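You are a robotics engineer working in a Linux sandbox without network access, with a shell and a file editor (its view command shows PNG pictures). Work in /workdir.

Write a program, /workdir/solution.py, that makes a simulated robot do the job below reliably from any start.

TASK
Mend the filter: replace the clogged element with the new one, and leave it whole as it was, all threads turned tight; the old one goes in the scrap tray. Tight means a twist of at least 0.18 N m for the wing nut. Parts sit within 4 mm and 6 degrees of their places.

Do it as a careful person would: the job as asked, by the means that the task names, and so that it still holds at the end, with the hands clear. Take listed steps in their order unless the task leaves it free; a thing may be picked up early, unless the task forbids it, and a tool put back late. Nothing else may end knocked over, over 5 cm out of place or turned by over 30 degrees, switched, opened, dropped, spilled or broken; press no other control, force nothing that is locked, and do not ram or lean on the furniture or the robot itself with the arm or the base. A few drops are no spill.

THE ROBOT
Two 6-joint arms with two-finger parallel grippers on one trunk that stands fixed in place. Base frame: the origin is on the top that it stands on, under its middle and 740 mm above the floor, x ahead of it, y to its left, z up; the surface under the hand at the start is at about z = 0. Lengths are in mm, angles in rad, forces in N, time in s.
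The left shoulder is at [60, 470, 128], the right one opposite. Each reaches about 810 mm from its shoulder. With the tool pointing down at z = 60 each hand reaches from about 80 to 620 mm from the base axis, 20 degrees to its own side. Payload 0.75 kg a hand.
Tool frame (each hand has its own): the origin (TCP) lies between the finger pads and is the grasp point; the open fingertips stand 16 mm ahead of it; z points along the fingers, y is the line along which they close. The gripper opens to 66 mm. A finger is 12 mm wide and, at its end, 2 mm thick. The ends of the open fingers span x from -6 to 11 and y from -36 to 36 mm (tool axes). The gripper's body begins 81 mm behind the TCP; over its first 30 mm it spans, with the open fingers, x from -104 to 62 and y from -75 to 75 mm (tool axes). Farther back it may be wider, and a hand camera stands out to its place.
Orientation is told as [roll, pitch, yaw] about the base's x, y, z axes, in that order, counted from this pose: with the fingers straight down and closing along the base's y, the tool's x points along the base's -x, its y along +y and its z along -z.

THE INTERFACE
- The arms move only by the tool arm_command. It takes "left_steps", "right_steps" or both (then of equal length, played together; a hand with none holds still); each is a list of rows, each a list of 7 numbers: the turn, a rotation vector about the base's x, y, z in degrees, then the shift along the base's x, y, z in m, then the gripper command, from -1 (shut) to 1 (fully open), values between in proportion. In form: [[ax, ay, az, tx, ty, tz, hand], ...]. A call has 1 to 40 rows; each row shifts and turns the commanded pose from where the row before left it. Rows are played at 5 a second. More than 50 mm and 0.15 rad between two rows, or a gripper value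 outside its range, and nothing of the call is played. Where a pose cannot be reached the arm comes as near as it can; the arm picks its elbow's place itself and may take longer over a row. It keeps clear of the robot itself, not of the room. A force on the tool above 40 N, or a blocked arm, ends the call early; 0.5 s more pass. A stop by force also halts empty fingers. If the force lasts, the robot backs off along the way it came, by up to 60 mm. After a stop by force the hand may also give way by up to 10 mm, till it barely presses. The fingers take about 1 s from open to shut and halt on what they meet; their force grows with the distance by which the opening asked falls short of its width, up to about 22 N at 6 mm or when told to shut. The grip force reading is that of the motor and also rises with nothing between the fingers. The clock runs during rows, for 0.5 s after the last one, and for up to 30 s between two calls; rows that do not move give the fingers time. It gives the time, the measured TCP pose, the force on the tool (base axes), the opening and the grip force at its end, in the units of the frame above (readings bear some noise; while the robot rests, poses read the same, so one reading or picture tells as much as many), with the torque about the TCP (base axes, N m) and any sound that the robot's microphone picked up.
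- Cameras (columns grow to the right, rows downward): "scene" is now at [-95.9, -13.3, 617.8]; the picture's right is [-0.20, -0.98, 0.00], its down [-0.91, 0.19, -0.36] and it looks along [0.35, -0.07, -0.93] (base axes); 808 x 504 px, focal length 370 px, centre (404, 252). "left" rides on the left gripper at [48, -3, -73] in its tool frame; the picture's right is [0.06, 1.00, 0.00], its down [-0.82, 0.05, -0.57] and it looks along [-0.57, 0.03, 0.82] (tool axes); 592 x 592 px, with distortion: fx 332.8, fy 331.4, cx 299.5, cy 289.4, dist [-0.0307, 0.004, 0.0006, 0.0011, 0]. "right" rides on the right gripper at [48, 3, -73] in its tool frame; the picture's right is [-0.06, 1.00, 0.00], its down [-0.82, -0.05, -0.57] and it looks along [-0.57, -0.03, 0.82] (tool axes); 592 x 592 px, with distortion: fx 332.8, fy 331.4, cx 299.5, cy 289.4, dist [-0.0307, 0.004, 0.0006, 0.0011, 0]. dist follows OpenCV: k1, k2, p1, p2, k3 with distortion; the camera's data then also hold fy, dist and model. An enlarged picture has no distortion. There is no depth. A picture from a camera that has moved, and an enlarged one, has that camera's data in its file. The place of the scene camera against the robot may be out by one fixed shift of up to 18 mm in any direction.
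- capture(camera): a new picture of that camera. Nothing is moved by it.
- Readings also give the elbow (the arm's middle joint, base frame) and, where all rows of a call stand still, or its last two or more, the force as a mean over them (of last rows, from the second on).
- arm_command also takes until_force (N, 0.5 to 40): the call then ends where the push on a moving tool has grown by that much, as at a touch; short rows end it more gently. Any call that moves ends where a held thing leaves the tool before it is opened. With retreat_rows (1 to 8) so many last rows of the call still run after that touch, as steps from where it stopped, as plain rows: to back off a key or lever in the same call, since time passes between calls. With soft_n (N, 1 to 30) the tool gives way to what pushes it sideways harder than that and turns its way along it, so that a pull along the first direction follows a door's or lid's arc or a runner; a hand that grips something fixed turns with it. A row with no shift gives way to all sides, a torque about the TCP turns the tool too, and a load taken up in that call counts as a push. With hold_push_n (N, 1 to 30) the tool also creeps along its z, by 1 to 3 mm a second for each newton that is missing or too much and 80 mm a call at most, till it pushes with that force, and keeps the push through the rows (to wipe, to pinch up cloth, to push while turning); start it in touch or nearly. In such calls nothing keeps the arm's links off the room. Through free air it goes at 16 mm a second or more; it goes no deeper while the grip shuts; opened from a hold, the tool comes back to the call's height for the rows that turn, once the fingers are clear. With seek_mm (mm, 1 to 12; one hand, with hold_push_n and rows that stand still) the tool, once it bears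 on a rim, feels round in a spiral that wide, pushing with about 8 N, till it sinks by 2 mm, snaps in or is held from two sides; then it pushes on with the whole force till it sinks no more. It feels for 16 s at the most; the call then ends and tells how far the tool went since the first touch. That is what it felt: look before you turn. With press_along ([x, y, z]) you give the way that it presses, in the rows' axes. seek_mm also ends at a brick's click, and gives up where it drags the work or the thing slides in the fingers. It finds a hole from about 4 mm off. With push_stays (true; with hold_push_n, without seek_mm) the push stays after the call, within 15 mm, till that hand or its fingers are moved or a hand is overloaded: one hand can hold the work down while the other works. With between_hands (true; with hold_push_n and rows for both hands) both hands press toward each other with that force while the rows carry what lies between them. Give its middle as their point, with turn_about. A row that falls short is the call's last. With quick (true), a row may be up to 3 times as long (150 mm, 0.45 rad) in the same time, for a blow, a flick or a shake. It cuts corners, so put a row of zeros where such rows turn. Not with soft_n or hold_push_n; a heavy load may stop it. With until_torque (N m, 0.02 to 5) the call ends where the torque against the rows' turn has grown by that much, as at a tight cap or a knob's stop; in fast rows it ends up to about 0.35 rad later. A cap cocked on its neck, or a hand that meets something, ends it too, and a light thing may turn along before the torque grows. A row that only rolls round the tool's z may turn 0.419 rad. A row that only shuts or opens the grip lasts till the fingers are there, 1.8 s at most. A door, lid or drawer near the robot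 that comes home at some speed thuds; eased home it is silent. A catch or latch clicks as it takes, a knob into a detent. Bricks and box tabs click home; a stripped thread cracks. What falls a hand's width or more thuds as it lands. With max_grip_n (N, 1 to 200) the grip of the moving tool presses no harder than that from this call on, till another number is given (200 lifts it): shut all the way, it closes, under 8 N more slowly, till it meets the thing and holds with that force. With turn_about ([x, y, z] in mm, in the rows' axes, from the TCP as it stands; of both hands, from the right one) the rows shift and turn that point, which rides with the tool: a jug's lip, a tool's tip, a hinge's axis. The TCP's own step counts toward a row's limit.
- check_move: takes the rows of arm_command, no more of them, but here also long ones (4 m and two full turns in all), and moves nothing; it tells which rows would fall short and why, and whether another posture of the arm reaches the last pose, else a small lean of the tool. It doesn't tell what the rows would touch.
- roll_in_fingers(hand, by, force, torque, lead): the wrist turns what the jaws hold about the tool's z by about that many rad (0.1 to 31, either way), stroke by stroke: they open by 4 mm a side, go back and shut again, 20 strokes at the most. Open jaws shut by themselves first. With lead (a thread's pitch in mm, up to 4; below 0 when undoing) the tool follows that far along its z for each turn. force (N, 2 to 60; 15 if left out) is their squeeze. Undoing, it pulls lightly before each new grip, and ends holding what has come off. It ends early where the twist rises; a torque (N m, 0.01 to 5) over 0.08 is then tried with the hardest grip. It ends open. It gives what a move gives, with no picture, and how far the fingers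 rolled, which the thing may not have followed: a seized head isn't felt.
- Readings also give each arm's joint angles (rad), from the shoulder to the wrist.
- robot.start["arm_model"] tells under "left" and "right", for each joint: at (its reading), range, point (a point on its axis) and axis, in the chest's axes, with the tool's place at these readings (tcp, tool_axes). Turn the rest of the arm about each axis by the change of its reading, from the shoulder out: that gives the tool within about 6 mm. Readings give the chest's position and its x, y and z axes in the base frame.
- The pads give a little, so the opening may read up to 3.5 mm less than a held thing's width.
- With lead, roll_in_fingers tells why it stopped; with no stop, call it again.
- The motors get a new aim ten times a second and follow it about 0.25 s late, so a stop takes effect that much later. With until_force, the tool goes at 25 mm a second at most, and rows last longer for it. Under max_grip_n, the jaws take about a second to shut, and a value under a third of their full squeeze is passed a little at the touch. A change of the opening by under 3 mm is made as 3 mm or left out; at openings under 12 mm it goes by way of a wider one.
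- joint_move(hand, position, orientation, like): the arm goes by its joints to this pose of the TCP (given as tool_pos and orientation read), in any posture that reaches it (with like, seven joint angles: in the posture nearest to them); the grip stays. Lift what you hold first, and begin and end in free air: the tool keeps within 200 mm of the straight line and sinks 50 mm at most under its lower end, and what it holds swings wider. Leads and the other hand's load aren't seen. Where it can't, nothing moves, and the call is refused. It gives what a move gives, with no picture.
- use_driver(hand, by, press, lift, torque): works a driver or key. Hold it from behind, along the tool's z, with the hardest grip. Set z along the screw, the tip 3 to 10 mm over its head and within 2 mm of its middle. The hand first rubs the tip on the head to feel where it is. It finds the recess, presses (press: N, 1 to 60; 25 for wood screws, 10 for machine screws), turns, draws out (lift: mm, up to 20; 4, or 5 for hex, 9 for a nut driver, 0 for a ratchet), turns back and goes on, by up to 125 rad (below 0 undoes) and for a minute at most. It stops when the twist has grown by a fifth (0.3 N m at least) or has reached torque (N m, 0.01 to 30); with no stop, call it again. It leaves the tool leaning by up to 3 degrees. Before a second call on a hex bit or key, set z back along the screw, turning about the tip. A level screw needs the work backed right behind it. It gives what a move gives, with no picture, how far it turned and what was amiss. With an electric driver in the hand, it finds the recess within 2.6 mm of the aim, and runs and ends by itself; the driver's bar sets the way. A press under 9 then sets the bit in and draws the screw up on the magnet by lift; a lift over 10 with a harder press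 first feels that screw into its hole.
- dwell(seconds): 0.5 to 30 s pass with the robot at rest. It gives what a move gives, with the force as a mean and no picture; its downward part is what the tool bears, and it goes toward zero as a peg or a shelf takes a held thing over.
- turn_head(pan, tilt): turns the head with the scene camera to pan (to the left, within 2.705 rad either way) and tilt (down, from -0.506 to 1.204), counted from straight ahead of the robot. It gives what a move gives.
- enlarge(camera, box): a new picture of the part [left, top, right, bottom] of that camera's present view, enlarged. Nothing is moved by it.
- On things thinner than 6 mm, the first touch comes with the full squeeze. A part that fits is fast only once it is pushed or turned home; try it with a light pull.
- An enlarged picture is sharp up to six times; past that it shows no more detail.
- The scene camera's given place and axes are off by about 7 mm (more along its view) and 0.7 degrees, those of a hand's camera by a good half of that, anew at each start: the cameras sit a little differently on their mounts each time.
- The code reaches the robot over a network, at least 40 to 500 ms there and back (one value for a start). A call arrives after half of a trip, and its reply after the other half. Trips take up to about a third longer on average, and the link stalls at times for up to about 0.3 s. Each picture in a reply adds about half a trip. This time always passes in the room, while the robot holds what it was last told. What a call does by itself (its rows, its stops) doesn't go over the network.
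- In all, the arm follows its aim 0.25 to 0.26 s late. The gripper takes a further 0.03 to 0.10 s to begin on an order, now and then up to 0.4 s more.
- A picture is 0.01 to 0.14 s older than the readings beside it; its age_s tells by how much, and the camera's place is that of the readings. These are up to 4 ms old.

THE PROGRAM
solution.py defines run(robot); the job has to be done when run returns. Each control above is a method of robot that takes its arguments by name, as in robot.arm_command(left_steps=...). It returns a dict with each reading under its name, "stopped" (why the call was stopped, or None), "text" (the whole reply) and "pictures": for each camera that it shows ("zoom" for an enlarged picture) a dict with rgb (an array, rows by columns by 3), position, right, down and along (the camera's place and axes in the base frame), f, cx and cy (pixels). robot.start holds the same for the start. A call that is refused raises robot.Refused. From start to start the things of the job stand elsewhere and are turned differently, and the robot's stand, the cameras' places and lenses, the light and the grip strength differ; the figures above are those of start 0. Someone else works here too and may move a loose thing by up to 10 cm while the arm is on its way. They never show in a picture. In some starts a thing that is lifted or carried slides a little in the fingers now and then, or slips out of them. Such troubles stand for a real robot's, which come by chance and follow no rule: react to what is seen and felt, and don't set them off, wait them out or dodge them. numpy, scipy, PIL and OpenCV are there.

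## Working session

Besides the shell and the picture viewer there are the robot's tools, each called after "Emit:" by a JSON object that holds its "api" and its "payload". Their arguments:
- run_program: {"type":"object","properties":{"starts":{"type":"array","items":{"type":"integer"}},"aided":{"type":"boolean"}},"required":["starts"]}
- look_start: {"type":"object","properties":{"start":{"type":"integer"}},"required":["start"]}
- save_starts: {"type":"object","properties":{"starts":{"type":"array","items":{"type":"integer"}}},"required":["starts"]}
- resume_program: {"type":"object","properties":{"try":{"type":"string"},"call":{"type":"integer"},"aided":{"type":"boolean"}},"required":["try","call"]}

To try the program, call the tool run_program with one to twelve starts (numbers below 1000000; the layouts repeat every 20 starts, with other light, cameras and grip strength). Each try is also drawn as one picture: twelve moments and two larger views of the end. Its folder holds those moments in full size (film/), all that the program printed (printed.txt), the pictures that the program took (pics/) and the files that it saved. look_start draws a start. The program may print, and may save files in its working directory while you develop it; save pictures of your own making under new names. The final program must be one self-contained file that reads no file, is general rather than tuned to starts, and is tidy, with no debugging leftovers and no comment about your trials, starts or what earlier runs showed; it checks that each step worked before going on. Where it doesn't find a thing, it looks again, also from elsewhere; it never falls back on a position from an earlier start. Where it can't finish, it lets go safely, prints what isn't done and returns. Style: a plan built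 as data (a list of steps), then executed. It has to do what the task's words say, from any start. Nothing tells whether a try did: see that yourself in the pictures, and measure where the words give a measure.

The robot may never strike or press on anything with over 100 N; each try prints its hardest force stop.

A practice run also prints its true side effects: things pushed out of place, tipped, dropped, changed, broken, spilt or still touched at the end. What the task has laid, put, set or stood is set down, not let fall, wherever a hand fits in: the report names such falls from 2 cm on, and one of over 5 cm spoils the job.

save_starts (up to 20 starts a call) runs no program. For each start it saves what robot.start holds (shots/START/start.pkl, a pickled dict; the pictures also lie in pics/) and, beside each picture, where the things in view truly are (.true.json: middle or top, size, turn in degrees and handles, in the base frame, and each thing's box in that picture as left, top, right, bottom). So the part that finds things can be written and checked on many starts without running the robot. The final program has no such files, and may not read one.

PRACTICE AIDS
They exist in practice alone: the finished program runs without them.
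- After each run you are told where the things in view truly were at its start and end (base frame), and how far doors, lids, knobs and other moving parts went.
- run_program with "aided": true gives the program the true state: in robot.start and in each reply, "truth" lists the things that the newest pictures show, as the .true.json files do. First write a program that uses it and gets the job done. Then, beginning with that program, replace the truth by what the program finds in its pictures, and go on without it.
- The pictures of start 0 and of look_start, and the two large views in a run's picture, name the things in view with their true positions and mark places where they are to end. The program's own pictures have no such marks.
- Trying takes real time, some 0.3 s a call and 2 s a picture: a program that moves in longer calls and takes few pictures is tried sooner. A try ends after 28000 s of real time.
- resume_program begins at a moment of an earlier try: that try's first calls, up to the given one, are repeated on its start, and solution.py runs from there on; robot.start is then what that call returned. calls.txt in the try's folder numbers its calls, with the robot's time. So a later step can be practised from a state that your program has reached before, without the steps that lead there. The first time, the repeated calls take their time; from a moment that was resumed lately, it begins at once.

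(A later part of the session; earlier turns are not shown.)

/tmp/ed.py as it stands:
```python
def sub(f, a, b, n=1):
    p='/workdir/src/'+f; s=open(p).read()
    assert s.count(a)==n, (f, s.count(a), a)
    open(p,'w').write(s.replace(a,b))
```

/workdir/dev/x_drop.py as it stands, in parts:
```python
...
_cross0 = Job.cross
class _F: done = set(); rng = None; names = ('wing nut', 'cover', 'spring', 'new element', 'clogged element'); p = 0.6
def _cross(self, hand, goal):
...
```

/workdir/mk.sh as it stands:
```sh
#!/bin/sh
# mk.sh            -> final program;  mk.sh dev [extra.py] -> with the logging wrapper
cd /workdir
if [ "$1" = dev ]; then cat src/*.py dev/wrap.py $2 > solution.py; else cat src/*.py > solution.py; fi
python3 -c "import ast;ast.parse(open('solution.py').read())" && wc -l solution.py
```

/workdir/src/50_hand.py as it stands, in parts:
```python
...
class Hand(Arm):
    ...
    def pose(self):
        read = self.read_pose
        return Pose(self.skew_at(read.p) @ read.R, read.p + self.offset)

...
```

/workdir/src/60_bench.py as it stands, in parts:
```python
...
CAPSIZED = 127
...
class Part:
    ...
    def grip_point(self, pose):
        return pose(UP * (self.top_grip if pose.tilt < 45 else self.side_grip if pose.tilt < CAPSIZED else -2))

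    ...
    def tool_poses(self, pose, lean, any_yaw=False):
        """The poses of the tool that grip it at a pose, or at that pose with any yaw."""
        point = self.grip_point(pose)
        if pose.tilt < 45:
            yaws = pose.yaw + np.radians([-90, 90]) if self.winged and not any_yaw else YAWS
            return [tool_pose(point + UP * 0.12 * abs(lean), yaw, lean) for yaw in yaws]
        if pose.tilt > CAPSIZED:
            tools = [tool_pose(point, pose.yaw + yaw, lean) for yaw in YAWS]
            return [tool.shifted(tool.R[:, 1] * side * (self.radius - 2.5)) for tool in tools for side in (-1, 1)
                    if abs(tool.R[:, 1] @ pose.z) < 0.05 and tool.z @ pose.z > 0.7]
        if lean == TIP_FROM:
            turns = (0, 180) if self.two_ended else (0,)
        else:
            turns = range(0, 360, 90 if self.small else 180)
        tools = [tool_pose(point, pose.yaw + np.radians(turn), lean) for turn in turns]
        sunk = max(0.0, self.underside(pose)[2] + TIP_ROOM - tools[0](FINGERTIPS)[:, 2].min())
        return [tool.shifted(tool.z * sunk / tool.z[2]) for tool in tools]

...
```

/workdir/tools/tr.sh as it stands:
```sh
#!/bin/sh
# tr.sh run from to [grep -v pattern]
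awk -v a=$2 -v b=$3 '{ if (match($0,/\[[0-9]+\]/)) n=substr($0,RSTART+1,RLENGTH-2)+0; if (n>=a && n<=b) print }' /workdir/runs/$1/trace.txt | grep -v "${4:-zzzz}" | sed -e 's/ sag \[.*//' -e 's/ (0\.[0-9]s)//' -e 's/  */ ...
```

Emit:
{"api": "run_program", "payload": {"starts": [100,101,103,104,107,109,111,112,113,115,117,119], "aided": true}}

```text
start 100: the program ran to its end; ended at 823 s after 538 calls; force stops 0; side effects: none; picture: runs/030_start100/film.png
truly, at the start (base frame, mm): new element middle [42.0, -318.0, 33.0], turned 135.0 degrees; filter cover middle [150.0, -100.0, 110.0], turned -90.0 degrees; wing nut middle [150.0, -100.0, 156.0], turned -90.0 degrees; scrap tray top [150.0, 170.0, 4.0], turned -90.0 degrees; diesel filter leaflet middle [363.0, -208.0, 133.0], turned -81.0 degrees; spray can middle [460.0, 460.0, 100.0], turned -90.0 degrees; fuel filter box middle [470.0, -555.0, 45.0], turned -93.0 degrees; fuel filter box middle [460.0, -650.0, 45.0], turned -85.0 degrees
truly, at the end (base frame, mm): new element middle [151.0, -101.0, 73.0], turned 102.0 degrees; hold-down spring middle [38.0, -64.0, 8.0], turned -60.0 degrees; filter cover middle [131.0, -340.0, 34.0], turned 60.0 degrees; wing nut middle [198.0, 19.0, 12.0], turned 12.0 degrees; clogged element middle [152.0, 167.0, 37.0], turned 1.0 degrees; scrap tray top [150.0, 170.0, 4.0], turned -90.0 degrees; spray can middle [460.0, 460.0, 100.0], turned -90.0 degrees; diesel filter leaflet middle [363.0, -208.0, 133.0], turned -81.0 degrees; fuel filter box middle [470.0, -555.0, 45.0], turned -93.0 degrees; scrap tray middle [150.0, 170.0, 15.0], turned -90.0 degrees; fuel filter box middle [460.0, -650.0, 45.0], turned -85.0 degrees
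[150] ! DROP wing nut from [ 33.9 -64.4 127.8]
[152]   the wing nut has slipped out of the fingers
[175] ! DROP cover from [ 110.9 -331.   208.3]
[177]   the cover has slipped out of the fingers
[279] ! DROP spring from [ -35.3 -115.9  158. ]
[281]   the spring has slipped out of the fingers
[309] ! DROP clogged element from [ 43.1 166.2 108.2]
[311]   the clogged element has slipped out of the fingers
[391] ! DROP new element from [  -9.  -235.3  103.8]
[393]   the new element has slipped out of the fingers
[453]   the hand met something on its way
[457]   the hand met something on its way
[462]   the hand met something on its way
[462] ! way_out spring [-27.7 -67.1   8. ] ('right', array([ -0.9, -52.8,  22.6]), 42, 135) [-53. -53.   0.]
[466]   the hand met something on its way
[466] ! way_out spring [-25.9 -45.7   8. ] ('right', array([-57.1, -50.3,  19.2]), 42, -105) [ 72.4 -19.4   0. ]
[493]   the hand met something on its way
[499]   the hand met something on its way
[499] ! way_out spring [ 20.4 -63.9   8. ] None None
[499]   the spring is out of reach
[509]   the hand met something on its way
[519]   the fingers do not get down beside the spring
[519] ! way_out spring [ 20.3 -63.1   8. ] None None
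[519]   the spring is out of reach
[520]   the hand met something on its way
[530]   the hand met something on its way
[536]   the hand met something on its way
[536] ! way_out spring [ 20.4 -63.8   8. ] None None
[536]   the spring is out of reach
[536] Not done: put the spring back; put the cover back; put the wing nut on; tighten the wing nut; take the hands clear
[538] END calls 538 sim 823.0 real 1010 cpu 78

start 101: the program ran to its end; ended at 1687 s after 1051 calls; force stops 0; side effects: none; picture: runs/030_start101/film.png
truly, at the start (base frame, mm): new element middle [141.0, -156.0, 33.0], turned 17.0 degrees; filter cover middle [150.0, 0.0, 110.0], turned -90.0 degrees; wing nut middle [150.0, 0.0, 156.0], turned -90.0 degrees; scrap tray top [150.0, 270.0, 4.0], turned -90.0 degrees; fuel filter box middle [470.0, -455.0, 45.0], turned -93.0 degrees; fuel filter box middle [460.0, -550.0, 45.0], turned -85.0 degrees; scrap tray middle [150.0, 270.0, 15.0], turned -90.0 degrees; diesel filter leaflet middle [385.0, -85.0, 133.0], turned -89.0 degrees
truly, at the end (base frame, mm): 
[193] ! DROP cover from [  32.5 -239.2  117.5]
[195]   the cover has slipped out of the fingers
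[216] ! DROP spring from [ 189.9 -307.   123.7]
[218]   the spring has slipped out of the fingers
[366] ! DROP new element from [ 128.2 -107.8  176.2]
[368]   the new element has slipped out of the fingers
[532]   the cover has slipped out of the fingers
[586]   the cover has slipped out of the fingers
[682]   the cover has slipped out of the fingers
[709]   the cover has slipped out of the fingers
[734]   the cover has slipped out of the fingers
[831]   there is no free place for the cover
[1046] ! twist_home True M 0.53 friction 0.11
[1051] Done: the filter is mended.
[1051] END calls 1051 sim 1686.9 real 1821 cpu 93

start 103: the program ran to its end; ended at 938 s after 683 calls; force stops 0; side effects: df clogged was dropped, not set down; picture: runs/030_start103/film.png
truly, at the start (base frame, mm): new element middle [151.0, -200.0, 33.0], turned -95.0 degrees; filter cover middle [150.0, 0.0, 110.0], turned -90.0 degrees; wing nut middle [150.0, 0.0, 156.0], turned -90.0 degrees; scrap tray top [150.0, 270.0, 4.0], turned -90.0 degrees; diesel filter leaflet middle [374.0, 65.0, 133.0], turned -80.0 degrees; fuel filter box middle [470.0, -455.0, 45.0], turned -93.0 degrees; fuel filter box middle [460.0, -550.0, 45.0], turned -85.0 degrees; scrap tray middle [150.0, 270.0, 15.0], turned -90.0 degrees
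truly, at the end (base frame, mm): filter cover middle [150.0, -1.0, 110.0], turned 68.0 degrees; wing nut middle [150.0, 0.0, 156.0], turned 59.0 degrees; clogged element middle [187.0, 270.0, 32.0], turned 179.0 degrees; scrap tray top [150.0, 270.0, 4.0], turned -90.0 degrees; scrap tray middle [150.0, 270.0, 15.0], turned -90.0 degrees; spray can middle [460.0, 560.0, 100.0], turned -90.0 degrees; fuel filter box middle [470.0, -455.0, 45.0], turned -93.0 degrees; fuel filter box middle [460.0, -550.0, 45.0], turned -85.0 degrees
[142] ! DROP wing nut from [162.1  40.8 197.1]
[144]   the wing nut has slipped out of the fingers
[167] ! DROP cover from [  13.6 -129.8  100.8]
[169]   the cover has slipped out of the fingers
[191] ! DROP spring from [214.9 135.8 179.8]
[193]   the spring has slipped out of the fingers
[235] ! DROP clogged element from [166.  325.2 131.4]
[237]   the clogged element has slipped out of the fingers
[347] ! DROP new element from [ 113.3 -167.6  183.4]
[349]   the new element has slipped out of the fingers
[505] ! way_out wing nut [208.7 148.3  12. ] ('left', array([243. , 157.5,  25.1]), 14, 15) [-72.4 -19.4   0. ]
[508]   the wing nut lies otherwise than thought
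[678] ! twist_home True M 0.66 friction 0.11
[683] Done: the filter is mended.
[683] END calls 683 sim 937.8 real 1136 cpu 56

start 104: the program ran to its end; ended at 1087 s after 759 calls; force stops 0; side effects: df clogged was dropped, not set down; picture: runs/030_start104/film.png
truly, at the start (base frame, mm): new element middle [105.0, -48.0, 33.0], turned 96.0 degrees; filter cover middle [250.0, 0.0, 110.0], turned -90.0 degrees; wing nut middle [250.0, 0.0, 156.0], turned -90.0 degrees; scrap tray top [250.0, 270.0, 4.0], turned -90.0 degrees; scrap tray middle [250.0, 270.0, 15.0], turned -90.0 degrees; fuel filter box middle [570.0, -455.0, 45.0], turned -93.0 degrees; fuel filter box middle [560.0, -550.0, 45.0], turned -85.0 degrees; diesel filter leaflet middle [468.0, -83.0, 133.0], turned -102.0 degrees
truly, at the end (base frame, mm): new element middle [251.0, 0.0, 73.0], turned 82.0 degrees; filter cover middle [250.0, 0.0, 110.0], turned 146.0 degrees; wing nut middle [250.0, 0.0, 156.0], turned -72.0 degrees; clogged element middle [263.0, 302.0, 32.0], turned 3.0 degrees; scrap tray top [250.0, 270.0, 4.0], turned -90.0 degrees; scrap tray middle [250.0, 270.0, 15.0], turned -90.0 degrees
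[161] ! DROP cover from [  9.4 140.4 114.5]
[163]   the cover has slipped out of the fingers
[212] ! DROP clogged element from [207.  225.4 201.8]
[214]   the clogged element has slipped out of the fingers
[331]   the clogged element is not where it was
[754] ! twist_home True M 0.51 friction 0.11
[759] Done: the filter is mended.
[759] END calls 759 sim 1086.3 real 1344 cpu 81

start 107: the program ran to its end; ended at 892 s after 591 calls; force stops 0; side effects: none; picture: runs/030_start107/film.png
truly, at the start (base frame, mm): new element middle [81.0, -256.0, 33.0], turned 36.0 degrees; filter cover middle [200.0, 0.0, 110.0], turned -90.0 degrees; wing nut middle [200.0, 0.0, 156.0], turned -90.0 degrees; scrap tray top [200.0, 270.0, 4.0], turned -90.0 degrees; diesel filter leaflet middle [390.0, -93.0, 133.0], turned -79.0 degrees; scrap tray middle [200.0, 270.0, 15.0], turned -90.0 degrees
truly, at the end (base frame, mm): filter cover middle [200.0, 0.0, 110.0], turned -77.0 degrees; wing nut middle [200.0, 0.0, 156.0], turned 63.0 degrees; clogged element middle [201.0, 270.0, 37.0], turned 94.0 degrees; scrap tray top [200.0, 270.0, 4.0], turned -90.0 degrees; scrap tray middle [200.0, 270.0, 15.0], turned -90.0 degrees; spray can middle [510.0, 560.0, 100.0], turned -90.0 degrees; fuel filter box middle [520.0, -455.0, 45.0], turned -93.0 degrees; fuel filter box middle [510.0, -550.0, 45.0], turned -85.0 degrees
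[152] ! DROP wing nut from [ 213.3 -214.1  210. ]
[154]   the wing nut has slipped out of the fingers
[176]   the cover has slipped out of the fingers
[220] ! DROP spring from [127.1  50.1 111.9]
[222]   the spring has slipped out of the fingers
[247] ! DROP clogged element from [264.3 147.4 130.8]
[249]   the clogged element has slipped out of the fingers
[586] ! twist_home True M 0.51 friction 0.12
[591] Done: the filter is mended.
[591] END calls 591 sim 891.5 real 1050 cpu 37

start 109: the program ran to its end; ended at 894 s after 646 calls; force stops 0; side effects: none; picture: runs/030_start109/film.png
truly, at the start (base frame, mm): new element middle [343.0, -67.0, 33.0], turned 56.0 degrees; filter cover middle [250.0, 0.0, 110.0], turned -90.0 degrees; wing nut middle [250.0, 0.0, 156.0], turned -90.0 degrees; scrap tray top [250.0, 270.0, 4.0], turned -90.0 degrees; diesel filter leaflet middle [500.0, -21.0, 133.0], turned -89.0 degrees; scrap tray middle [250.0, 270.0, 15.0], turned -90.0 degrees
truly, at the end (base frame, mm): new element middle [251.0, 1.0, 73.0], turned 116.0 degrees; filter cover middle [250.0, 0.0, 110.0], turned -75.0 degrees; wing nut middle [250.0, 0.0, 156.0], turned -121.0 degrees; clogged element middle [249.0, 270.0, 37.0], turned -73.0 degrees; scrap tray top [250.0, 270.0, 4.0], turned -90.0 degrees; scrap tray middle [250.0, 270.0, 15.0], turned -90.0 degrees
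[141] ! DROP wing nut from [ 178.  -170.2  198.8]
[143]   the wing nut has slipped out of the fingers
[219] ! DROP cover from [ 178.1 -276.9  103. ]
[221]   the cover has slipped out of the fingers
[243] ! DROP spring from [ 75.6 -84.3 203.1]
[245]   the spring has slipped out of the fingers
[270] ! DROP clogged element from [242.2 241.9 101.9]
[272]   the clogged element has slipped out of the fingers
[641] ! twist_home True M 0.47 friction 0.10
[646] Done: the filter is mended.
[646] END calls 646 sim 894.4 real 1101 cpu 67

start 111: the program ran to its end; ended at 1193 s after 733 calls; force stops 0; side effects: none; picture: runs/030_start111/film.png
truly, at the start (base frame, mm): new element middle [105.0, -238.0, 33.0], turned 90.0 degrees; filter cover middle [200.0, 0.0, 110.0], turned -90.0 degrees; wing nut middle [200.0, 0.0, 156.0], turned -90.0 degrees; scrap tray top [200.0, 270.0, 4.0], turned -90.0 degrees; diesel filter leaflet middle [454.0, -115.0, 133.0], turned -92.0 degrees; scrap tray middle [200.0, 270.0, 15.0], turned -90.0 degrees
truly, at the end (base frame, mm): hold-down spring middle [201.0, 1.0, 114.0], turned -89.0 degrees; filter cover middle [199.0, 0.0, 110.0], turned 132.0 degrees; wing nut middle [200.0, 0.0, 156.0], turned -121.0 degrees; clogged element middle [200.0, 270.0, 37.0], turned -15.0 degrees; scrap tray top [200.0, 270.0, 4.0], turned -90.0 degrees; scrap tray middle [200.0, 270.0, 15.0], turned -90.0 degrees; spray can middle [510.0, 560.0, 100.0], turned -90.0 degrees; fuel filter box middle [520.0, -455.0, 45.0], turned -93.0 degrees
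[159] ! DROP cover from [ 21.1 -28.6 196.9]
[161]   the cover has slipped out of the fingers
[209] ! DROP clogged element from [121.4 224.1 103.9]
[211]   the clogged element has slipped out of the fingers
[480]   the cover has slipped out of the fingers
[532]   the wing nut is not where it was
[728] ! twist_home True M 0.57 friction 0.12
[733] Done: the filter is mended.
[733] END calls 733 sim 1192.9 real 1363 cpu 65

start 112: the program ran to its end; ended at 1059 s after 770 calls; force stops 0; side effects: df clogged was dropped, not set down; picture: runs/030_start112/film.png
truly, at the start (base frame, mm): new element middle [46.0, -91.0, 33.0], turned -7.0 degrees; filter cover middle [200.0, 0.0, 110.0], turned -90.0 degrees; wing nut middle [200.0, 0.0, 156.0], turned -90.0 degrees; scrap tray top [200.0, 270.0, 4.0], turned -90.0 degrees; scrap tray middle [200.0, 270.0, 15.0], turned -90.0 degrees; fuel filter box middle [520.0, -455.0, 45.0], turned -93.0 degrees; fuel filter box middle [510.0, -550.0, 45.0], turned -85.0 degrees; spray can middle [510.0, 560.0, 100.0], turned -90.0 degrees; diesel filter leaflet middle [429.0, -109.0, 133.0], turned -81.0 degrees
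truly, at the end (base frame, mm): new element middle [200.0, 1.0, 73.0], turned 153.0 degrees; filter cover middle [200.0, 0.0, 110.0], turned -77.0 degrees; wing nut middle [200.0, 0.0, 156.0], turned -175.0 degrees; clogged element middle [203.0, 306.0, 32.0], turned 105.0 degrees; scrap tray top [200.0, 270.0, 4.0], turned -90.0 degrees; scrap tray middle [200.0, 270.0, 15.0], turned -90.0 degrees; spray can middle [510.0, 560.0, 100.0], turned -90.0 degrees; fuel filter box middle [520.0, -455.0, 45.0], turned -93.0 degrees
[158] ! DROP wing nut from [ 185.9 -266.7  132.2]
[160]   the wing nut has slipped out of the fingers
[181] ! DROP cover from [ 72.  147.9 113.6]
[183]   the cover has slipped out of the fingers
[205] ! DROP spring from [ 100.7 -234.9   95.7]
[207]   the spring has slipped out of the fingers
[231] ! DROP clogged element from [138.5 233.  133.1]
[233]   the clogged element has slipped out of the fingers
[352] ! DROP new element from [ -9.5 -54.4 191.9]
[354]   the new element has slipped out of the fingers
[570]   the fingers did not shut on the wing nut
[588]   the fingers did not shut on the wing nut
[593]   the wing nut lies otherwise than thought
[765] ! twist_home True M 0.58 friction 0.12
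[770] Done: the filter is mended.
[770] END calls 770 sim 1059.4 real 1260 cpu 66

start 113: the program ran to its end; ended at 2192 s after 1343 calls; force stops 0; side effects: none; picture: runs/030_start113/film.png
truly, at the start (base frame, mm): new element middle [160.0, -169.0, 33.0], turned -84.0 degrees; filter cover middle [300.0, -100.0, 110.0], turned -90.0 degrees; wing nut middle [300.0, -100.0, 156.0], turned -90.0 degrees; scrap tray top [300.0, 170.0, 4.0], turned -90.0 degrees; diesel filter leaflet middle [524.0, -84.0, 133.0], turned -101.0 degrees; spray can middle [610.0, 460.0, 100.0], turned -90.0 degrees; scrap tray middle [300.0, 170.0, 15.0], turned -90.0 degrees
truly, at the end (base frame, mm): filter cover middle [300.0, -99.0, 110.0], turned 133.0 degrees; wing nut middle [300.0, -100.0, 156.0], turned 32.0 degrees; clogged element middle [302.0, 165.0, 37.0], turned -29.0 degrees; scrap tray top [300.0, 170.0, 4.0], turned -90.0 degrees; scrap tray middle [300.0, 170.0, 15.0], turned -90.0 degrees
[148] ! DROP wing nut from [ 308.1 -224.6   96.6]
[150]   the wing nut has slipped out of the fingers
[172] ! DROP cover from [ 274.5 -145.1  121.8]
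[174]   the cover has slipped out of the fingers
[268]   the new element is not where it was
[288] ! DROP new element from [ 105.4 -146.7   90. ]
[290]   the new element has slipped out of the fingers
[387] ! way_out cover [209.9 -49.   39. ] ('right', array([228.5,  20.6,  23.9]), 14, 75) [-19.4 -72.4   0. ]
[416]   the cover lies otherwise than thought
[420]   the cover lies otherwise than thought
[524] ! way_out wing nut [ 355.4 -174.3   12. ] ('right', array([ 368.9, -150.8,   22. ]), 28, -120) [-37.5 -65.    0. ]
[559]   the wing nut has slipped out of the fingers
[583]   the wing nut is not where it was
[701]   the wing nut is not where it was
[811]   the wing nut is not where it was
[916]   the wing nut is not to be seen
[932] ! way_out wing nut [ 248.2 -348.2    9. ] ('right', array([ 268.6, -320.7,   19.2]), 42, -15) [-19.4 -72.4   0. ]
[1022]   the wing nut has slipped out of the fingers
[1338] ! twist_home True M 0.48 friction 0.10
[1343] Done: the filter is mended.
[1343] END calls 1343 sim 2191.7 real 2408 cpu 256

start 115: the program ran to its end; ended at 1166 s after 865 calls; force stops 0; side effects: none; picture: runs/030_start115/film.png
truly, at the start (base frame, mm): new element middle [268.0, -185.0, 33.0], turned 78.0 degrees; filter cover middle [300.0, -50.0, 110.0], turned -90.0 degrees; wing nut middle [300.0, -50.0, 156.0], turned -90.0 degrees; scrap tray top [300.0, 220.0, 4.0], turned -90.0 degrees; scrap tray middle [300.0, 220.0, 15.0], turned -90.0 degrees; diesel filter leaflet middle [513.0, -111.0, 133.0], turned -84.0 degrees
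truly, at the end (base frame, mm): new element middle [300.0, -51.0, 73.0], turned 98.0 degrees; hold-down spring middle [393.0, -43.0, 15.0], turned 15.0 degrees; filter cover middle [145.0, -237.0, 34.0], turned -76.0 degrees; wing nut middle [150.0, -94.0, 12.0], turned -113.0 degrees; clogged element middle [303.0, 215.0, 37.0], turned -73.0 degrees; scrap tray top [300.0, 220.0, 4.0], turned -90.0 degrees; scrap tray middle [300.0, 220.0, 15.0], turned -90.0 degrees
[158]   the wing nut has slipped out of the fingers
[202] ! DROP spring from [ 346.4 -127.2  118.8]
[204]   the spring has slipped out of the fingers
[392] ! way_out spring [349.5 -35.7  14. ] None None
[392]   the spring is out of reach
[427] ! way_out spring [389.8 -27.8  14. ] None None
[427]   the spring is out of reach
[463] ! way_out spring [389.9 -28.   14. ] None None
[463]   the spring is out of reach
[499] ! way_out spring [390.3 -27.6  14. ] None None
[499]   the spring is out of reach
[536] ! way_out spring [390.6 -27.   14. ] None None
[536]   the spring is out of reach
[573] ! way_out spring [390.4 -27.9  14. ] None None
[573]   the spring is out of reach
[609] ! way_out spring [390.9 -27.6  14. ] None None
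[609]   the spring is out of reach
[645] ! way_out spring [390.5 -27.7  14. ] None None
[645]   the spring is out of reach
[681] ! way_out spring [390.5 -27.5  14. ] None None
[681]   the spring is out of reach
[719] ! way_out spring [391.8 -27.   14. ] None None
[719]   the spring is out of reach
[755] ! way_out spring [390.5 -27.8  14. ] None None
[755]   the spring is out of reach
[791] ! way_out spring [389.9 -28.   14. ] None None
[791]   the spring is out of reach
[828] ! way_out spring [390.7 -27.2  14. ] None None
[828]   the spring is out of reach
[864] ! way_out spring [390.9 -27.5  14. ] None None
[864]   the spring is out of reach
[864] Not done: put the spring back; put the cover back; put the wing nut on; tighten the wing nut; take the hands clear
[865] END calls 865 sim 1165.6 real 1440 cpu 127

start 117: the program ran to its end; ended at 978 s after 683 calls; force stops 0; side effects: none; picture: runs/030_start117/film.png
truly, at the start (base frame, mm): new element middle [122.0, -128.0, 33.0], turned -46.0 degrees; filter cover middle [200.0, 0.0, 110.0], turned -90.0 degrees; wing nut middle [200.0, 0.0, 156.0], turned -90.0 degrees; scrap tray top [200.0, 270.0, 4.0], turned -90.0 degrees; diesel filter leaflet middle [416.0, -118.0, 133.0], turned -90.0 degrees; scrap tray middle [200.0, 270.0, 15.0], turned -90.0 degrees
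truly, at the end (base frame, mm): 
[165] ! DROP wing nut from [ 247.3 -200.   217.6]
[167]   the wing nut has slipped out of the fingers
[215] ! DROP spring from [  13.4 -110.3   94.5]
[217]   the spring has slipped out of the fingers
[242] ! DROP clogged element from [204.3 366.1 133.9]
[244]   the clogged element has slipped out of the fingers
[678] ! twist_home True M 0.53 friction 0.13
[683] Done: the filter is mended.
[683] END calls 683 sim 978.1 real 1215 cpu 56

start 119: the program ran to its end; ended at 2478 s after 1904 calls; force stops 0; side effects: df clogged was dropped, not set down; picture: runs/030_start119/film.png
truly, at the start (base frame, mm): new element middle [154.0, -323.0, 33.0], turned -74.0 degrees; filter cover middle [200.0, 0.0, 110.0], turned -90.0 degrees; wing nut middle [200.0, 0.0, 156.0], turned -90.0 degrees; scrap tray top [200.0, 270.0, 4.0], turned -90.0 degrees; diesel filter leaflet middle [455.0, -123.0, 133.0], turned -90.0 degrees; scrap tray middle [200.0, 270.0, 15.0], turned -90.0 degrees; fuel filter box middle [520.0, -455.0, 45.0], turned -93.0 degrees
truly, at the end (base frame, mm): new element middle [154.0, -323.0, 33.0], turned -74.0 degrees; hold-down spring middle [120.0, 124.0, 8.0], turned -89.0 degrees; filter cover middle [44.0, -241.0, 34.0], turned -86.0 degrees; wing nut middle [178.0, 243.0, 13.0], turned -110.0 degrees; clogged element middle [58.0, 336.0, 27.0], turned -1.0 degrees; scrap tray top [200.0, 270.0, 4.0], turned -90.0 degrees; scrap tray middle [200.0, 270.0, 15.0], turned -90.0 degrees; spray can middle [510.0, 560.0, 100.0], turned -90.0 degrees; fuel filter box middle [520.0, -455.0, 45.0], turned -93.0 degrees
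[145] ! DROP wing nut from [ 78.7 139.  102. ]
[147]   the wing nut has slipped out of the fingers
[266] ! DROP cover from [  66.1 -207.2  223.9]
[268]   the cover has slipped out of the fingers
[318] ! DROP clogged element from [105.8 291.  101.6]
[320]   the clogged element has slipped out of the fingers
[447] ! way_out clogged element [ 44.1 336.2  27.5] None None
[447]   the clogged element is out of reach
[568] ! way_out clogged element [ 44.2 336.7  27.5] None None
[568]   the clogged element is out of reach
[692] ! way_out clogged element [ 44.2 337.   27.5] None None
[692]   the clogged element is out of reach
[815] ! way_out clogged element [ 44.1 336.9  27.5] None None
[815]   the clogged element is out of reach
[942] ! way_out clogged element [ 44.4 337.1  27.5] None None
[942]   the clogged element is out of reach
[1064] ! way_out clogged element [ 44.2 336.8  27.5] None None
[1064]   the clogged element is out of reach
[1189] ! way_out clogged element [ 44.2 337.   27.5] None None
[1189]   the clogged element is out of reach
[1312] ! way_out clogged element [ 44.2 336.9  27.5] None None
[1312]   the clogged element is out of reach
[1430] ! way_out clogged element [ 44.2 337.   27.5] None None
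[1430]   the clogged element is out of reach
[1545] ! way_out clogged element [ 44.3 337.2  27.5] None None
[1545]   the clogged element is out of reach
[1662] ! way_out clogged element [ 44.1 337.   27.5] None None
[1662]   the clogged element is out of reach
[1783] ! way_out clogged element [ 44.4 337.2  27.5] None None
[1783]   the clogged element is out of reach
[1903] ! way_out clogged element [ 44.1 336.9  27.5] None None
[1903]   the clogged element is out of reach
[1903] Not done: put the clogged element in the scrap tray; fit the new element; put the spring back; put the cover back; put the wing nut on; tighten the wing nut; take the hands clear
[1904] END calls 1904 sim 2477.8 real 3188 cpu 433
```

```bash
cd /workdir && W=190 sh tools/tr.sh 030_start101 505 835 'search_\|ease_to\|settle\|find_lens\|sight' | cut -c1-190 | head -120
```

```text
 [505] 773s see_load cover share 0.75 moved [ 0.2 -1.1 2.1] at [ 0.3 35.2 2.7] tilt 43 yaw -180 TRUE[483] [13.0, -321.0] z[-25.0, 99.0] yaw93.0 tilt140
 [505] 773s see_load cover share 0.77 moved [ 0.1 -1. 2.2] at [ 0.4 35.3 2.7] tilt 43 yaw -180 TRUE[483] [13.0, -321.0] z[-25.0, 99.0] yaw93.0 tilt140
 landing {'onward': True} (array([ 80., -220., 0.]), 54, 135)
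 [506] 778s cross miss [ 2.7 -2.6 -3.6] r at [ 113.4 -203.6 147.1] yaw 135 J6 -2.11 o 6.5 F [-0.3 0.6 0.8] M [-0.07, 0.08, 0.07] load [ 87.2 -227.2 145.4] [-7. 6.6] off [ 0. 11.5 -6.5]
 [507] 778s see_load cover share 0.52 moved [-0.5 -0.1 2.1] at [-0.1 35.2 4.8] tilt 43 yaw 180 TRUE[483] [13.0, -321.0] z[-25.0, 99.0] yaw93.0 tilt140
 [507] 778s see_load cover share 0.57 moved [ 0. -1.2 4.2] at [ 0.5 35.2 4.4] tilt 42 yaw 180 TRUE[483] [13.0, -321.0] z[-25.0, 99.0] yaw93.0 tilt140
 [509] STOP row 9 (right hand): UF | [] [112.2, -211.8, 75.0] [1.2, 1.6, -0.3] [0.06, -0.08, 0.0]
 [510] STOP row 3 (right hand): UF | [] [112.4, -211.6, 74.8] [0.9, 1.2, -1.7] [0.03, -0.08, -0.01]
 [510] 785s touch_down True r at [ 112.4 -200.1 68.3] yaw 135 J6 -2.47 o 6.8 F [ 0.9 1.2 -1.7] M [0.03, -0.08, -0.01] load [ 86. -223.4 66.7] [-7.8 7.4] off [ 0. 11.5 -6.5]
 [511] 787s opening r at [ 111.5 -200.1 69.3] yaw 135 J6 -2.47 o 66.1 F [2. 0.2 1.3] M [-0.2, 0.03, 0.06] load [ 85.1 -223.5 67.7] [-7.9 7.6] off [ 0. 11.5 -6.5]
 route cover [ 86.2 -223.7 68. ] tilt 180 yaw -46 None ('right', np.float64(-36.0), 89)
 [514] 797s cross miss [-3.3 1.4 -2. ] r at [ 46.4 -221.8 121. ] yaw 89 J6 0.01 o 66.1 F [ 0.8 -5. -0.2] M [0.04, 0.09, 0.03] off [ 0. 11.5 -6.5]
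 [529] 814s opening r at [ 23.1 -213.8 72.6] yaw 89 J6 0.07 o 5.3 F [ 0.8 -3.2 0.4] M [0.03, -0.02, -0.02] off [ 0. 11.5 -6.5]
 [531] 816s see_load cover share 0.29 moved [5.3 7. 6.7] at [ 2.9 -29. 10.8] tilt 36 yaw 138 TRUE[483] [13.0, -321.0] z[-25.0, 99.0] yaw93.0 tilt140
 [531] 816s see_load cover share 0.35 moved [5.9 7.1 7.3] at [ 0.8 -29.8 9.7] tilt 30 yaw 135 TRUE[483] [13.0, -321.0] z[-25.0, 99.0] yaw93.0 tilt140
 landing {'onward': True} (array([ 280., -400., 0.]), 54, 105)
 [532] STOP row 4 (right hand): the held thing left the tool; the commanded pose is now the measured one | [] [24.0, -222.5, 184.1] [-0.5, 0.5, 0.6] [-0.07, 0.03, 0.04]
 the cover has slipped out of the fingers
 [533] 821s opening r at [ 24.1 -210.9 177.6] yaw 89 J6 0.11 o 12.2 F [ 0.5 1.2 -0.2] M [-0.09, 0.03, -0.01] off [ 0. 11.5 -6.5]
 [536] 825s opening r at [ 23.7 -187.5 210.1] yaw 90 J6 0.12 o 65.7 F [ 0.4 -0.5 -1. ] M [0.11, 0.05, 0.0] off [ 0. 11.5 -6.5]
 [537] 829s cross miss [-2.2 -0.3 0.6] r at [ 208. -421.3 344.1] yaw 45 J6 -0.54 o 65.7 F [-3. 0.8 -3.8] M [-0.01, 0.1, -0.1] off [ 0. 11.5 -6.5]
 route cover [ -8.6 -204.5 61.9] tilt 140 yaw -13 None ('right', np.float64(4.0), 167)
 [542] 838s cross miss [ 1.4 -1.1 -2.5] r at [ -8.7 -242.8 139.5] yaw 167 J6 -1.11 o 65.7 F [ 0.9 -3.5 -1.2] M [-0.03, -0.06, -0.07] off [ 0. 11.5 -6.5]
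 [558] 858s opening r at [ -26.5 -243. 63.4] yaw 167 J6 -1.10 o 6.5 F [-1.6 -1. -0.1] M [-0.01, -0.02, -0.09] off [ 0. 11.5 -6.5]
 [560] 860s see_load cover share 0.66 moved [-1.7 0.4 0.9] at [ -0.5 -35.8 2.1] tilt 44 yaw 178 TRUE[483] [13.0, -321.0] z[-25.0, 99.0] yaw93.0 tilt140
 [560] 860s see_load cover share 0.66 moved [-1.6 0.4 0.8] at [ -0.5 -35.8 2.1] tilt 44 yaw 178 TRUE[483] [13.0, -321.0] z[-25.0, 99.0] yaw93.0 tilt140
 landing {'onward': True} (array([ 100., -240., 0.]), 54, 15)
 [561] 869s cross miss [-2.3 -2.2 -0.9] r at [ 80.7 -208.7 148.8] yaw 15 J6 2.22 o 6.5 F [0.4 1.6 0.3] M [-0.03, 0.07, -0.02] load [ 91.6 -242.9 148.2] [9.2 0.3] off [ 0. 11.5 -6.5]
 [562] 869s see_load cover share 0.58 moved [ 0.1 -0.3 0.5] at [ -0.2 -36. 2.4] tilt 44 yaw 178 TRUE[483] [13.0, -321.0] z[-25.0, 99.0] yaw93.0 tilt140
 [562] 869s see_load cover share 0.58 moved [-1.6 0.1 1.4] at [ -0.2 -36. 2.4] tilt 44 yaw 178 TRUE[483] [13.0, -321.0] z[-25.0, 99.0] yaw93.0 tilt140
 [564] STOP row 11 (right hand): UF | [] [83.4, -217.0, 67.2] [-0.4, 1.0, -0.7] [0.11, 0.14, -0.01]
 [565] STOP row 2 (right hand): UF | [] [83.0, -216.9, 67.0] [0.9, 0.7, -1.4] [0.09, 0.11, 0.02]
 [565] 876s touch_down True r at [ 83. -205.4 60.5] yaw 15 J6 2.53 o 6.5 F [ 0.9 0.7 -1.4] M [0.09, 0.11, 0.02] load [ 94.2 -239.7 59.2] [10.4 1.1] off [ 0. 11.5 -6.5]
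 [566] 878s opening r at [ 83. -205.1 60.9] yaw 15 J6 2.52 o 65.7 F [-0.2 -0.3 -0.4] M [0.03, 0.03, 0.07] load [ 94.4 -239.4 59.7] [10.5 1. ] off [ 0. 11.5 -6.5]
 route cover [ 93.9 -239.7 68. ] tilt 180 yaw -164 None ('right', np.float64(-36.0), 91)
 [569] 888s cross miss [ 2. 0.7 -0.4] r at [ 59.3 -239.6 122.6] yaw 91 J6 -0.02 o 65.7 F [-0.7 5.1 -0.8] M [0.11, -0.04, -0.04] off [ 0. 11.5 -6.5]
 [583] 904s opening r at [ 66.2 -233. 69.7] yaw 91 J6 -0.04 o 4.9 F [ 0.1 -0.9 1.9] M [0.04, -0.08, -0.01] off [ 0. 11.5 -6.5]
 [585] 906s see_load cover share 0.54 moved [2.4 2.7 5.3] at [ 0.5 -35. 6.2] tilt 36 yaw -109 TRUE[483] [13.0, -321.0] z[-25.0, 99.0] yaw93.0 tilt140
 [585] 906s see_load cover share 0.67 moved [1.2 0.2 8.2] at [ 1.2 -35.9 10.5] tilt 40 yaw -104 TRUE[483] [13.0, -321.0] z[-25.0, 99.0] yaw93.0 tilt140
 landing {'onward': True} (array([ 360., -440., 0.]), 54, 120)
 [586] STOP row 5 (right hand): the held thing left the tool; the commanded pose is now the measured one | [] [83.1, -261.4, 192.3] [0.3, 0.8, 0.2] [-0.08, -0.03, 0.0]
 the cover has slipped out of the fingers
 [587] 911s opening r at [ 83.1 -250.3 186.1] yaw 90 J6 -0.18 o 12.2 F [ 0. -2.2 -1. ] M [0.09, -0.06, 0.0] off [ 0. 11.5 -6.5]
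 [590] 916s opening r at [ 87.1 -227.3 217.5] yaw 90 J6 -0.16 o 66.1 F [0.4 1.7 1.6] M [-0.06, -0.01, -0.05] off [ 0. 11.5 -6.5]
 [591] 919s cross miss [-5.2 -0.8 0.1] r at [ 205. -421.8 343.6] yaw 45 J6 -0.53 o 66.1 F [-0.7 2.2 -2.8] M [0.01, 0.09, -0.03] off [ 0. 11.5 -6.5]
 [614] 946s cross miss [-2.7 -0.1 -1.2] l at [133.2 71. 288.8] yaw -80 J6 0.01 o 65.7 F [-0.1 5.3 -3.7] M [0.03, 0.09, 0.05] off [-3. 16.2 -1.1]
 [618] 952s cross miss [-1.4 -0.5 5. ] l at [134.5 70.6 295. ] yaw -5 J6 1.31 o 65.7 F [-0.8 -2.3 -0.2] M [0.1, 0.0, -0.08] off [-3. 16.2 -1.1]
 [624] 959s cross miss [ 1.1 0.3 -5.6] l at [137. 71.4 284.4] yaw 70 J6 2.61 o 65.7 F [-1.3 5.2 -2.8] M [-0.09, 0.05, -0.1] off [-3. 16.2 -1.1]
 [628] 969s cross miss [-2.2 0.5 6.4] l at [133.7 71.6 296.4] yaw -154 J6 -1.30 o 65.7 F [ 0.6 -1. -0.9] M [-0.04, -0.05, 0.09] off [-3. 16.2 -1.1]
 [633] 976s cross miss [ 0.1 -0.5 -4. ] l at [136. 70.6 286. ] yaw 132 J6 -2.59 o 65.7 F [-0.3 -1.6 1.8] M [0.06, 0.03, 0.06] off [-3. 16.2 -1.1]
 [637] 986s cross miss [-5.5 2.3 3.7] l at [201.7 450.8 352.6] yaw -45 J6 -0.51 o 65.7 F [ 0.1 -0.9 -3.8] M [-0.02, -0.07, -0.07] off [-3. 16.2 -1.1]
 [638] 992s cross miss [ 2.9 0.7 -5.5] r at [137.5 -56.1 284.5] yaw 80 J6 0.03 o 66.1 F [-1.7 -6.6 -3.5] M [0.05, -0.04, -0.1] off [ 0. 11.5 -6.5]
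 [643] 999s cross miss [ 1.3 -0.7 1.4] r at [135.9 -57.5 291.4] yaw 154 J6 -1.27 o 66.1 F [-0.6 -0.3 -2.9] M [0.04, -0.07, -0.07] off [ 0. 11.5 -6.5]
 [648] 1006s cross miss [ 0.9 -1. -0.6] r at [135.5 -57.8 289.4] yaw -131 J6 -2.57 o 66.1 F [1.8 5.1 3.3] M [-0.05, 0.02, -0.08] off [ 0. 11.5 -6.5]
 [653] 1017s cross miss [ 0.8 3.8 -2.9] r at [135.4 -53. 287.1] yaw 5 J6 1.33 o 66.1 F [-0.4 -3.9 -2.2] M [0.05, -0.04, 0.05] off [ 0. 11.5 -6.5]
 [657] 1022s cross miss [ 0.2 -0.9 -3.2] r at [134.8 -57.7 286.8] yaw -69 J6 2.63 o 66.1 F [2.1 5.7 3.1] M [-0.05, -0.03, 0.09] off [ 0. 11.5 -6.5]
 route cover [-101. -221.3 39. ] tilt 90 yaw -1 None ('right', -44, -1)
 [662] 1030s cross miss [-0.3 0.5 0.1] r at [ -37.3 -221.9 133.1] yaw -1 J6 1.05 o 66.1 F [2.1 3.6 1. ] M [-0.08, -0.03, -0.04] off [ 0. 11.5 -6.5]
 [679] 1052s opening r at [ -44.6 -226.2 39.1] yaw -3 J6 0.70 o 32.7 F [-0.4 -2.2 1.7] M [-0.06, 0.0, 0.0] off [ 0. 11.5 -6.5]
 [681] 1054s see_load cover share 0.27 moved [ 4.2 -1.8 2. ] at [50. -2.3 46.5] tilt 134 yaw -1 TRUE[483] [13.0, -321.0] z[-25.0, 99.0] yaw93.0 tilt140
 [681] 1054s see_load cover share 0.33 moved [ 3.8 -1.5 2.6] at [51.4 -3.3 45. ] tilt 129 yaw -4 TRUE[483] [13.0, -321.0] z[-25.0, 99.0] yaw93.0 tilt140
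 landing {'onward': True} (array([ 80., -220., 0.]), np.float64(45.999999999999986), 150)
 [682] STOP row 5 (right hand): the held thing left the tool; the commanded pose is now the measured one | [] [-35.0, -238.1, 135.9] [0.0, -0.1, -1.6] [0.13, 0.0, -0.01]
 the cover has slipped out of the fingers
 [683] 1058s opening r at [ -35.2 -225.5 129.4] yaw 5 J6 0.81 o 12.2 F [-0.3 -0.4 0.7] M [-0.01, -0.09, -0.06] off [ 0. 11.5 -6.5]
 [686] 1063s opening r at [ -10.5 -227.3 160.9] yaw 5 J6 0.83 o 65.4 F [ 1.6 3.4 -0.5] M [-0.04, 0.01, -0.07] off [ 0. 11.5 -6.5]
 [687] 1067s cross miss [0. 0.8 0. ] r at [ 210.2 -420.2 343.5] yaw 45 J6 -0.53 o 65.4 F [-3. 1. -3.9] M [0.06, -0.07, -0.06] off [ 0. 11.5 -6.5]
 route cover [ -5.2 -242. 61.9] tilt 140 yaw 68 None ('right', np.float64(4.0), 68)
 [693] 1078s cross miss [-0.4 -2.1 0.5] r at [ -43.1 -239.2 142.5] yaw 68 J6 0.88 o 65.4 F [ 2.4 -2.8 -0.8] M [-0.06, -0.02, 0.1] off [ 0. 11.5 -6.5]
 [708] 1097s opening r at [ -50.7 -234.1 64.9] yaw 67 J6 0.91 o 5.7 F [-0.4 -0.5 2.8] M [-0.11, -0.18, -0.09] off [ 0. 11.5 -6.5]
 [709] STOP row 6 (right hand): the held thing left the tool; the commanded pose is now the measured one | [] [-50.2, -244.8, 104.5] [-0.9, 1.4, -2.3] [0.04, -0.02, 0.01]
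 the cover has slipped out of the fingers
 [710] 1100s opening r at [ -50.7 -233.8 98.1] yaw 67 J6 0.91 o 12.2 F [ 0.1 -0.2 0.1] M [0.03, -0.06, -0.03] off [ 0. 11.5 -6.5]
 [713] 1105s opening r at [ -51.8 -234.7 140.6] yaw 67 J6 0.92 o 65.7 F [-2.5 2.6 1.4] M [0.01, -0.06, -0.05] off [ 0. 11.5 -6.5]
 [714] 1111s cross miss [-1.3 0.4 0. ] r at [ 208.9 -420.6 343.5] yaw 45 J6 -0.53 o 65.7 F [-1.4 1.7 -3.8] M [-0.03, -0.03, -0.1] off [ 0. 11.5 -6.5]
 route cover [ -27.9 -244.5 61.9] tilt 140 yaw 66 None ('right', np.float64(4.0), 66)
 [719] 1120s cross miss [ 1.9 -0.5 1. ] r at [ -63.2 -238.6 143. ] yaw 65 J6 0.99 o 65.7 F [ 2.9 -2.6 -0.9] M [-0.04, -0.08, 0.09] off [ 0. 11.5 -6.5]
 [731] 1135s opening r at [ -73.2 -233.4 63.2] yaw 65 J6 1.04 o 6.8 F [0.6 0.2 2.7] M [-0.09, -0.14, -0.05] off [ 0. 11.5 -6.5]
 [733] 1137s see_load cover share 0.45 moved [ 3.3 3.6 -0.6] at [ 3.1 -34.1 0.8] tilt 36 yaw -1 TRUE[483] [13.0, -321.0] z[-25.0, 99.0] yaw93.0 tilt140
 [733] 1137s see_load cover share 0.60 moved [2.2 1.4 1.6] at [ 4.8 -35.6 5.4] tilt 42 yaw 1 TRUE[483] [13.0, -321.0] z[-25.0, 99.0] yaw93.0 tilt140
 landing {'onward': True} None
 landing {'onward': False} (array([300., 220., 0.]), 54, 45)
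 [734] STOP row 5 (right hand): the held thing left the tool; the commanded pose is now the measured one | [] [-56.9, -218.4, 178.4] [-0.9, 1.9, 0.8] [-0.05, -0.07, 0.02]
 the cover has slipped out of the fingers
 [735] 1142s opening r at [ -56.9 -206.9 171.9] yaw 64 J6 0.98 o 12.2 F [-0.7 0.4 0.2] M [-0.06, -0.03, 0.0] off [ 0. 11.5 -6.5]
 [738] 1146s opening r at [ -57.6 -211. 215. ] yaw 64 J6 0.99 o 65.4 F [ 0.2 -0.3 0. ] M [0.08, 0.01, 0.04] off [ 0. 11.5 -6.5]
 [739] 1153s cross miss [ 0.1 1.6 -0.4] r at [ 210.3 -419.4 343.1] yaw 45 J6 -0.52 o 65.4 F [-2.2 0.4 -4.3] M [0.02, -0.06, -0.09] off [ 0. 11.5 -6.5]
 [762] 1180s cross miss [-2.2 0.7 -1.9] l at [133.7 71.8 288.1] yaw -80 J6 0.01 o 65.7 F [-0.6 7.9 -5.3] M [-0.1, 0.02, 0.06] off [-3. 16.2 -1.1]
 [767] 1186s cross miss [-1.2 -0.7 -2.4] l at [134.7 70.4 287.6] yaw -5 J6 1.31 o 65.7 F [-0.6 4.6 -2.1] M [-0.05, -0.07, -0.08] off [-3. 16.2 -1.1]
 [773] 1194s cross miss [-0.4 -0.7 -1.1] l at [135.5 70.4 288.9] yaw 70 J6 2.61 o 65.7 F [-0.3 2.8 -1.1] M [0.08, 0.06, -0.08] off [-3. 16.2 -1.1]
 [777] 1204s cross miss [-0.8 1.5 1.8] l at [135.1 72.6 291.8] yaw -154 J6 -1.30 o 65.7 F [ 0.6 -2.9 0.6] M [0.02, 0.07, 0.06] off [-3. 16.2 -1.1]
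 [781] 1210s cross miss [ 0.7 -1.5 -2.5] l at [136.6 69.6 287.5] yaw 132 J6 -2.59 o 65.7 F [-0.5 1.9 -0.3] M [0.07, 0.06, 0.07] off [-3. 16.2 -1.1]
 [785] 1220s cross miss [-5.3 1.4 5.9] l at [201.9 449.9 354.8] yaw -45 J6 -0.50 o 65.7 F [-1.4 -0.4 -4.7] M [-0.03, -0.08, -0.04] off [-3. 16.2 -1.1]
 [786] 1226s cross miss [ 0.3 1.7 -2. ] r at [134.9 -55.1 288. ] yaw 80 J6 0.03 o 65.4 F [-1.2 -5.6 -4.1] M [-0.01, -0.04, -0.05] off [ 0. 11.5 -6.5]
 [791] 1233s cross miss [ 0.1 -0.8 -0.9] r at [134.7 -57.6 289.1] yaw 154 J6 -1.26 o 65.4 F [1.4 5.3 2.7] M [-0.02, 0.05, -0.05] off [ 0. 11.5 -6.5]
 [796] 1239s cross miss [ 0.4 2.6 -1.6] r at [135. -54.2 288.4] yaw -131 J6 -2.57 o 65.4 F [ 1. -1. -0.1] M [-0.07, 0.0, -0.11] off [ 0. 11.5 -6.5]
 [801] 1250s cross miss [ 1.8 -3.1 -0.3] r at [136.4 -59.9 289.7] yaw 5 J6 1.32 o 65.4 F [ 0.4 -0.9 -2.6] M [0.08, -0.02, 0.05] off [ 0. 11.5 -6.5]
 [805] 1256s cross miss [ 1.1 1.5 -1.9] r at [135.7 -55.3 288.1] yaw -69 J6 2.63 o 65.4 F [ 0. -4.2 -2.8] M [0.0, 0.06, 0.1] off [ 0. 11.5 -6.5]
 route cover [ 10.9 -285.2 39. ] tilt 90 yaw 136 None ('right', -44, 136)
 [809] 1266s cross miss [-0.4 1.5 -1. ] r at [ -35.3 -238.9 132. ] yaw 135 J6 -0.23 o 65.4 F [0.1 0.7 2. ] M [-0.04, -0.06, -0.1] off [ 0. 11.5 -6.5]
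 [829] 1291s opening r at [ -45.5 -241.1 37.8] yaw 133 J6 -0.16 o 33.1 F [ 0.6 -2. 0.3] M [-0.05, 0.02, 0.01] off [ 0. 11.5 -6.5]
 [831] 1293s see_load cover share 0.64 moved [-0.4 -0.2 4.3] at [46.8 -0.2 48.2] tilt 134 yaw -0 TRUE[483] [13.0, -321.0] z[-25.0, 99.0] yaw93.0 tilt140
 [831] 1293s see_load cover share 0.67 moved [-0.4 -0.2 4.3] at [46.6 -0.2 48.2] tilt 134 yaw 0 TRUE[483] [13.0, -321.0] z[-25.0, 99.0] yaw93.0 tilt140
 landing {'onward': True} None
 landing {'onward': False} None
 there is no free place for the cover
 landing {'onward': True} (array([ 40., -180., 0.]), np.float64(45.999999999999986), 150)
 [832] 1300s cross miss [ 2.2 -1.7 -3.9] r at [ 43.9 -182.9 143.3] yaw 150 J6 -1.95 o 33.1 F [-0.6 0.3 1.5] M [-0.13, 0.05, 0.03] load [ 43.1 -182.2 76.2] [-0.8 0.4] off [ 0. 11.5 -6.5]
 [833] 1300s see_load cover share 0.65 moved [-0.1 0.1 0.2] at [46.7 -0.1 48.4] tilt 134 yaw 0 TRUE[483] [13.0, -321.0] z[-25.0, 99.0] yaw93.0 tilt140
 [833] 1300s see_load cover share 0.66 moved [-0.5 -0.1 4.5] at [46.6 -0.1 48.4] tilt 134 yaw 0 TRUE[483] [13.0, -321.0] z[-25.0, 99.0] yaw93.0 tilt140
 [835] STOP row 9 (right hand): UF | [] [41.0, -194.3, 72.3] [-0.9, 1.2, -0.7] [0.23, -0.13, -0.02]
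```

```bash
cd /workdir && python3 - <<'E'
exec(open('/tmp/ed.py').read())
sub('60_bench.py','tool.z @ pose.z > 0.7]','tool.z @ pose.z > 0.75]')
sub('60_bench.py','if pose.tilt < CAPSIZED else -2))','if pose.tilt < CAPSIZED else 4))')
E
sed "s/names = ('wing nut', 'cover', 'spring', 'new element', 'clogged element'); p = 0.6/names = ('wing nut', 'cover'); p = 1.0/" dev/x_drop.py > dev/x_drop2.py && grep -c "p = 1.0" dev/x_drop2.py && sh mk.sh dev dev/x_drop2.py
```

```text
1
1956 solution.py
```

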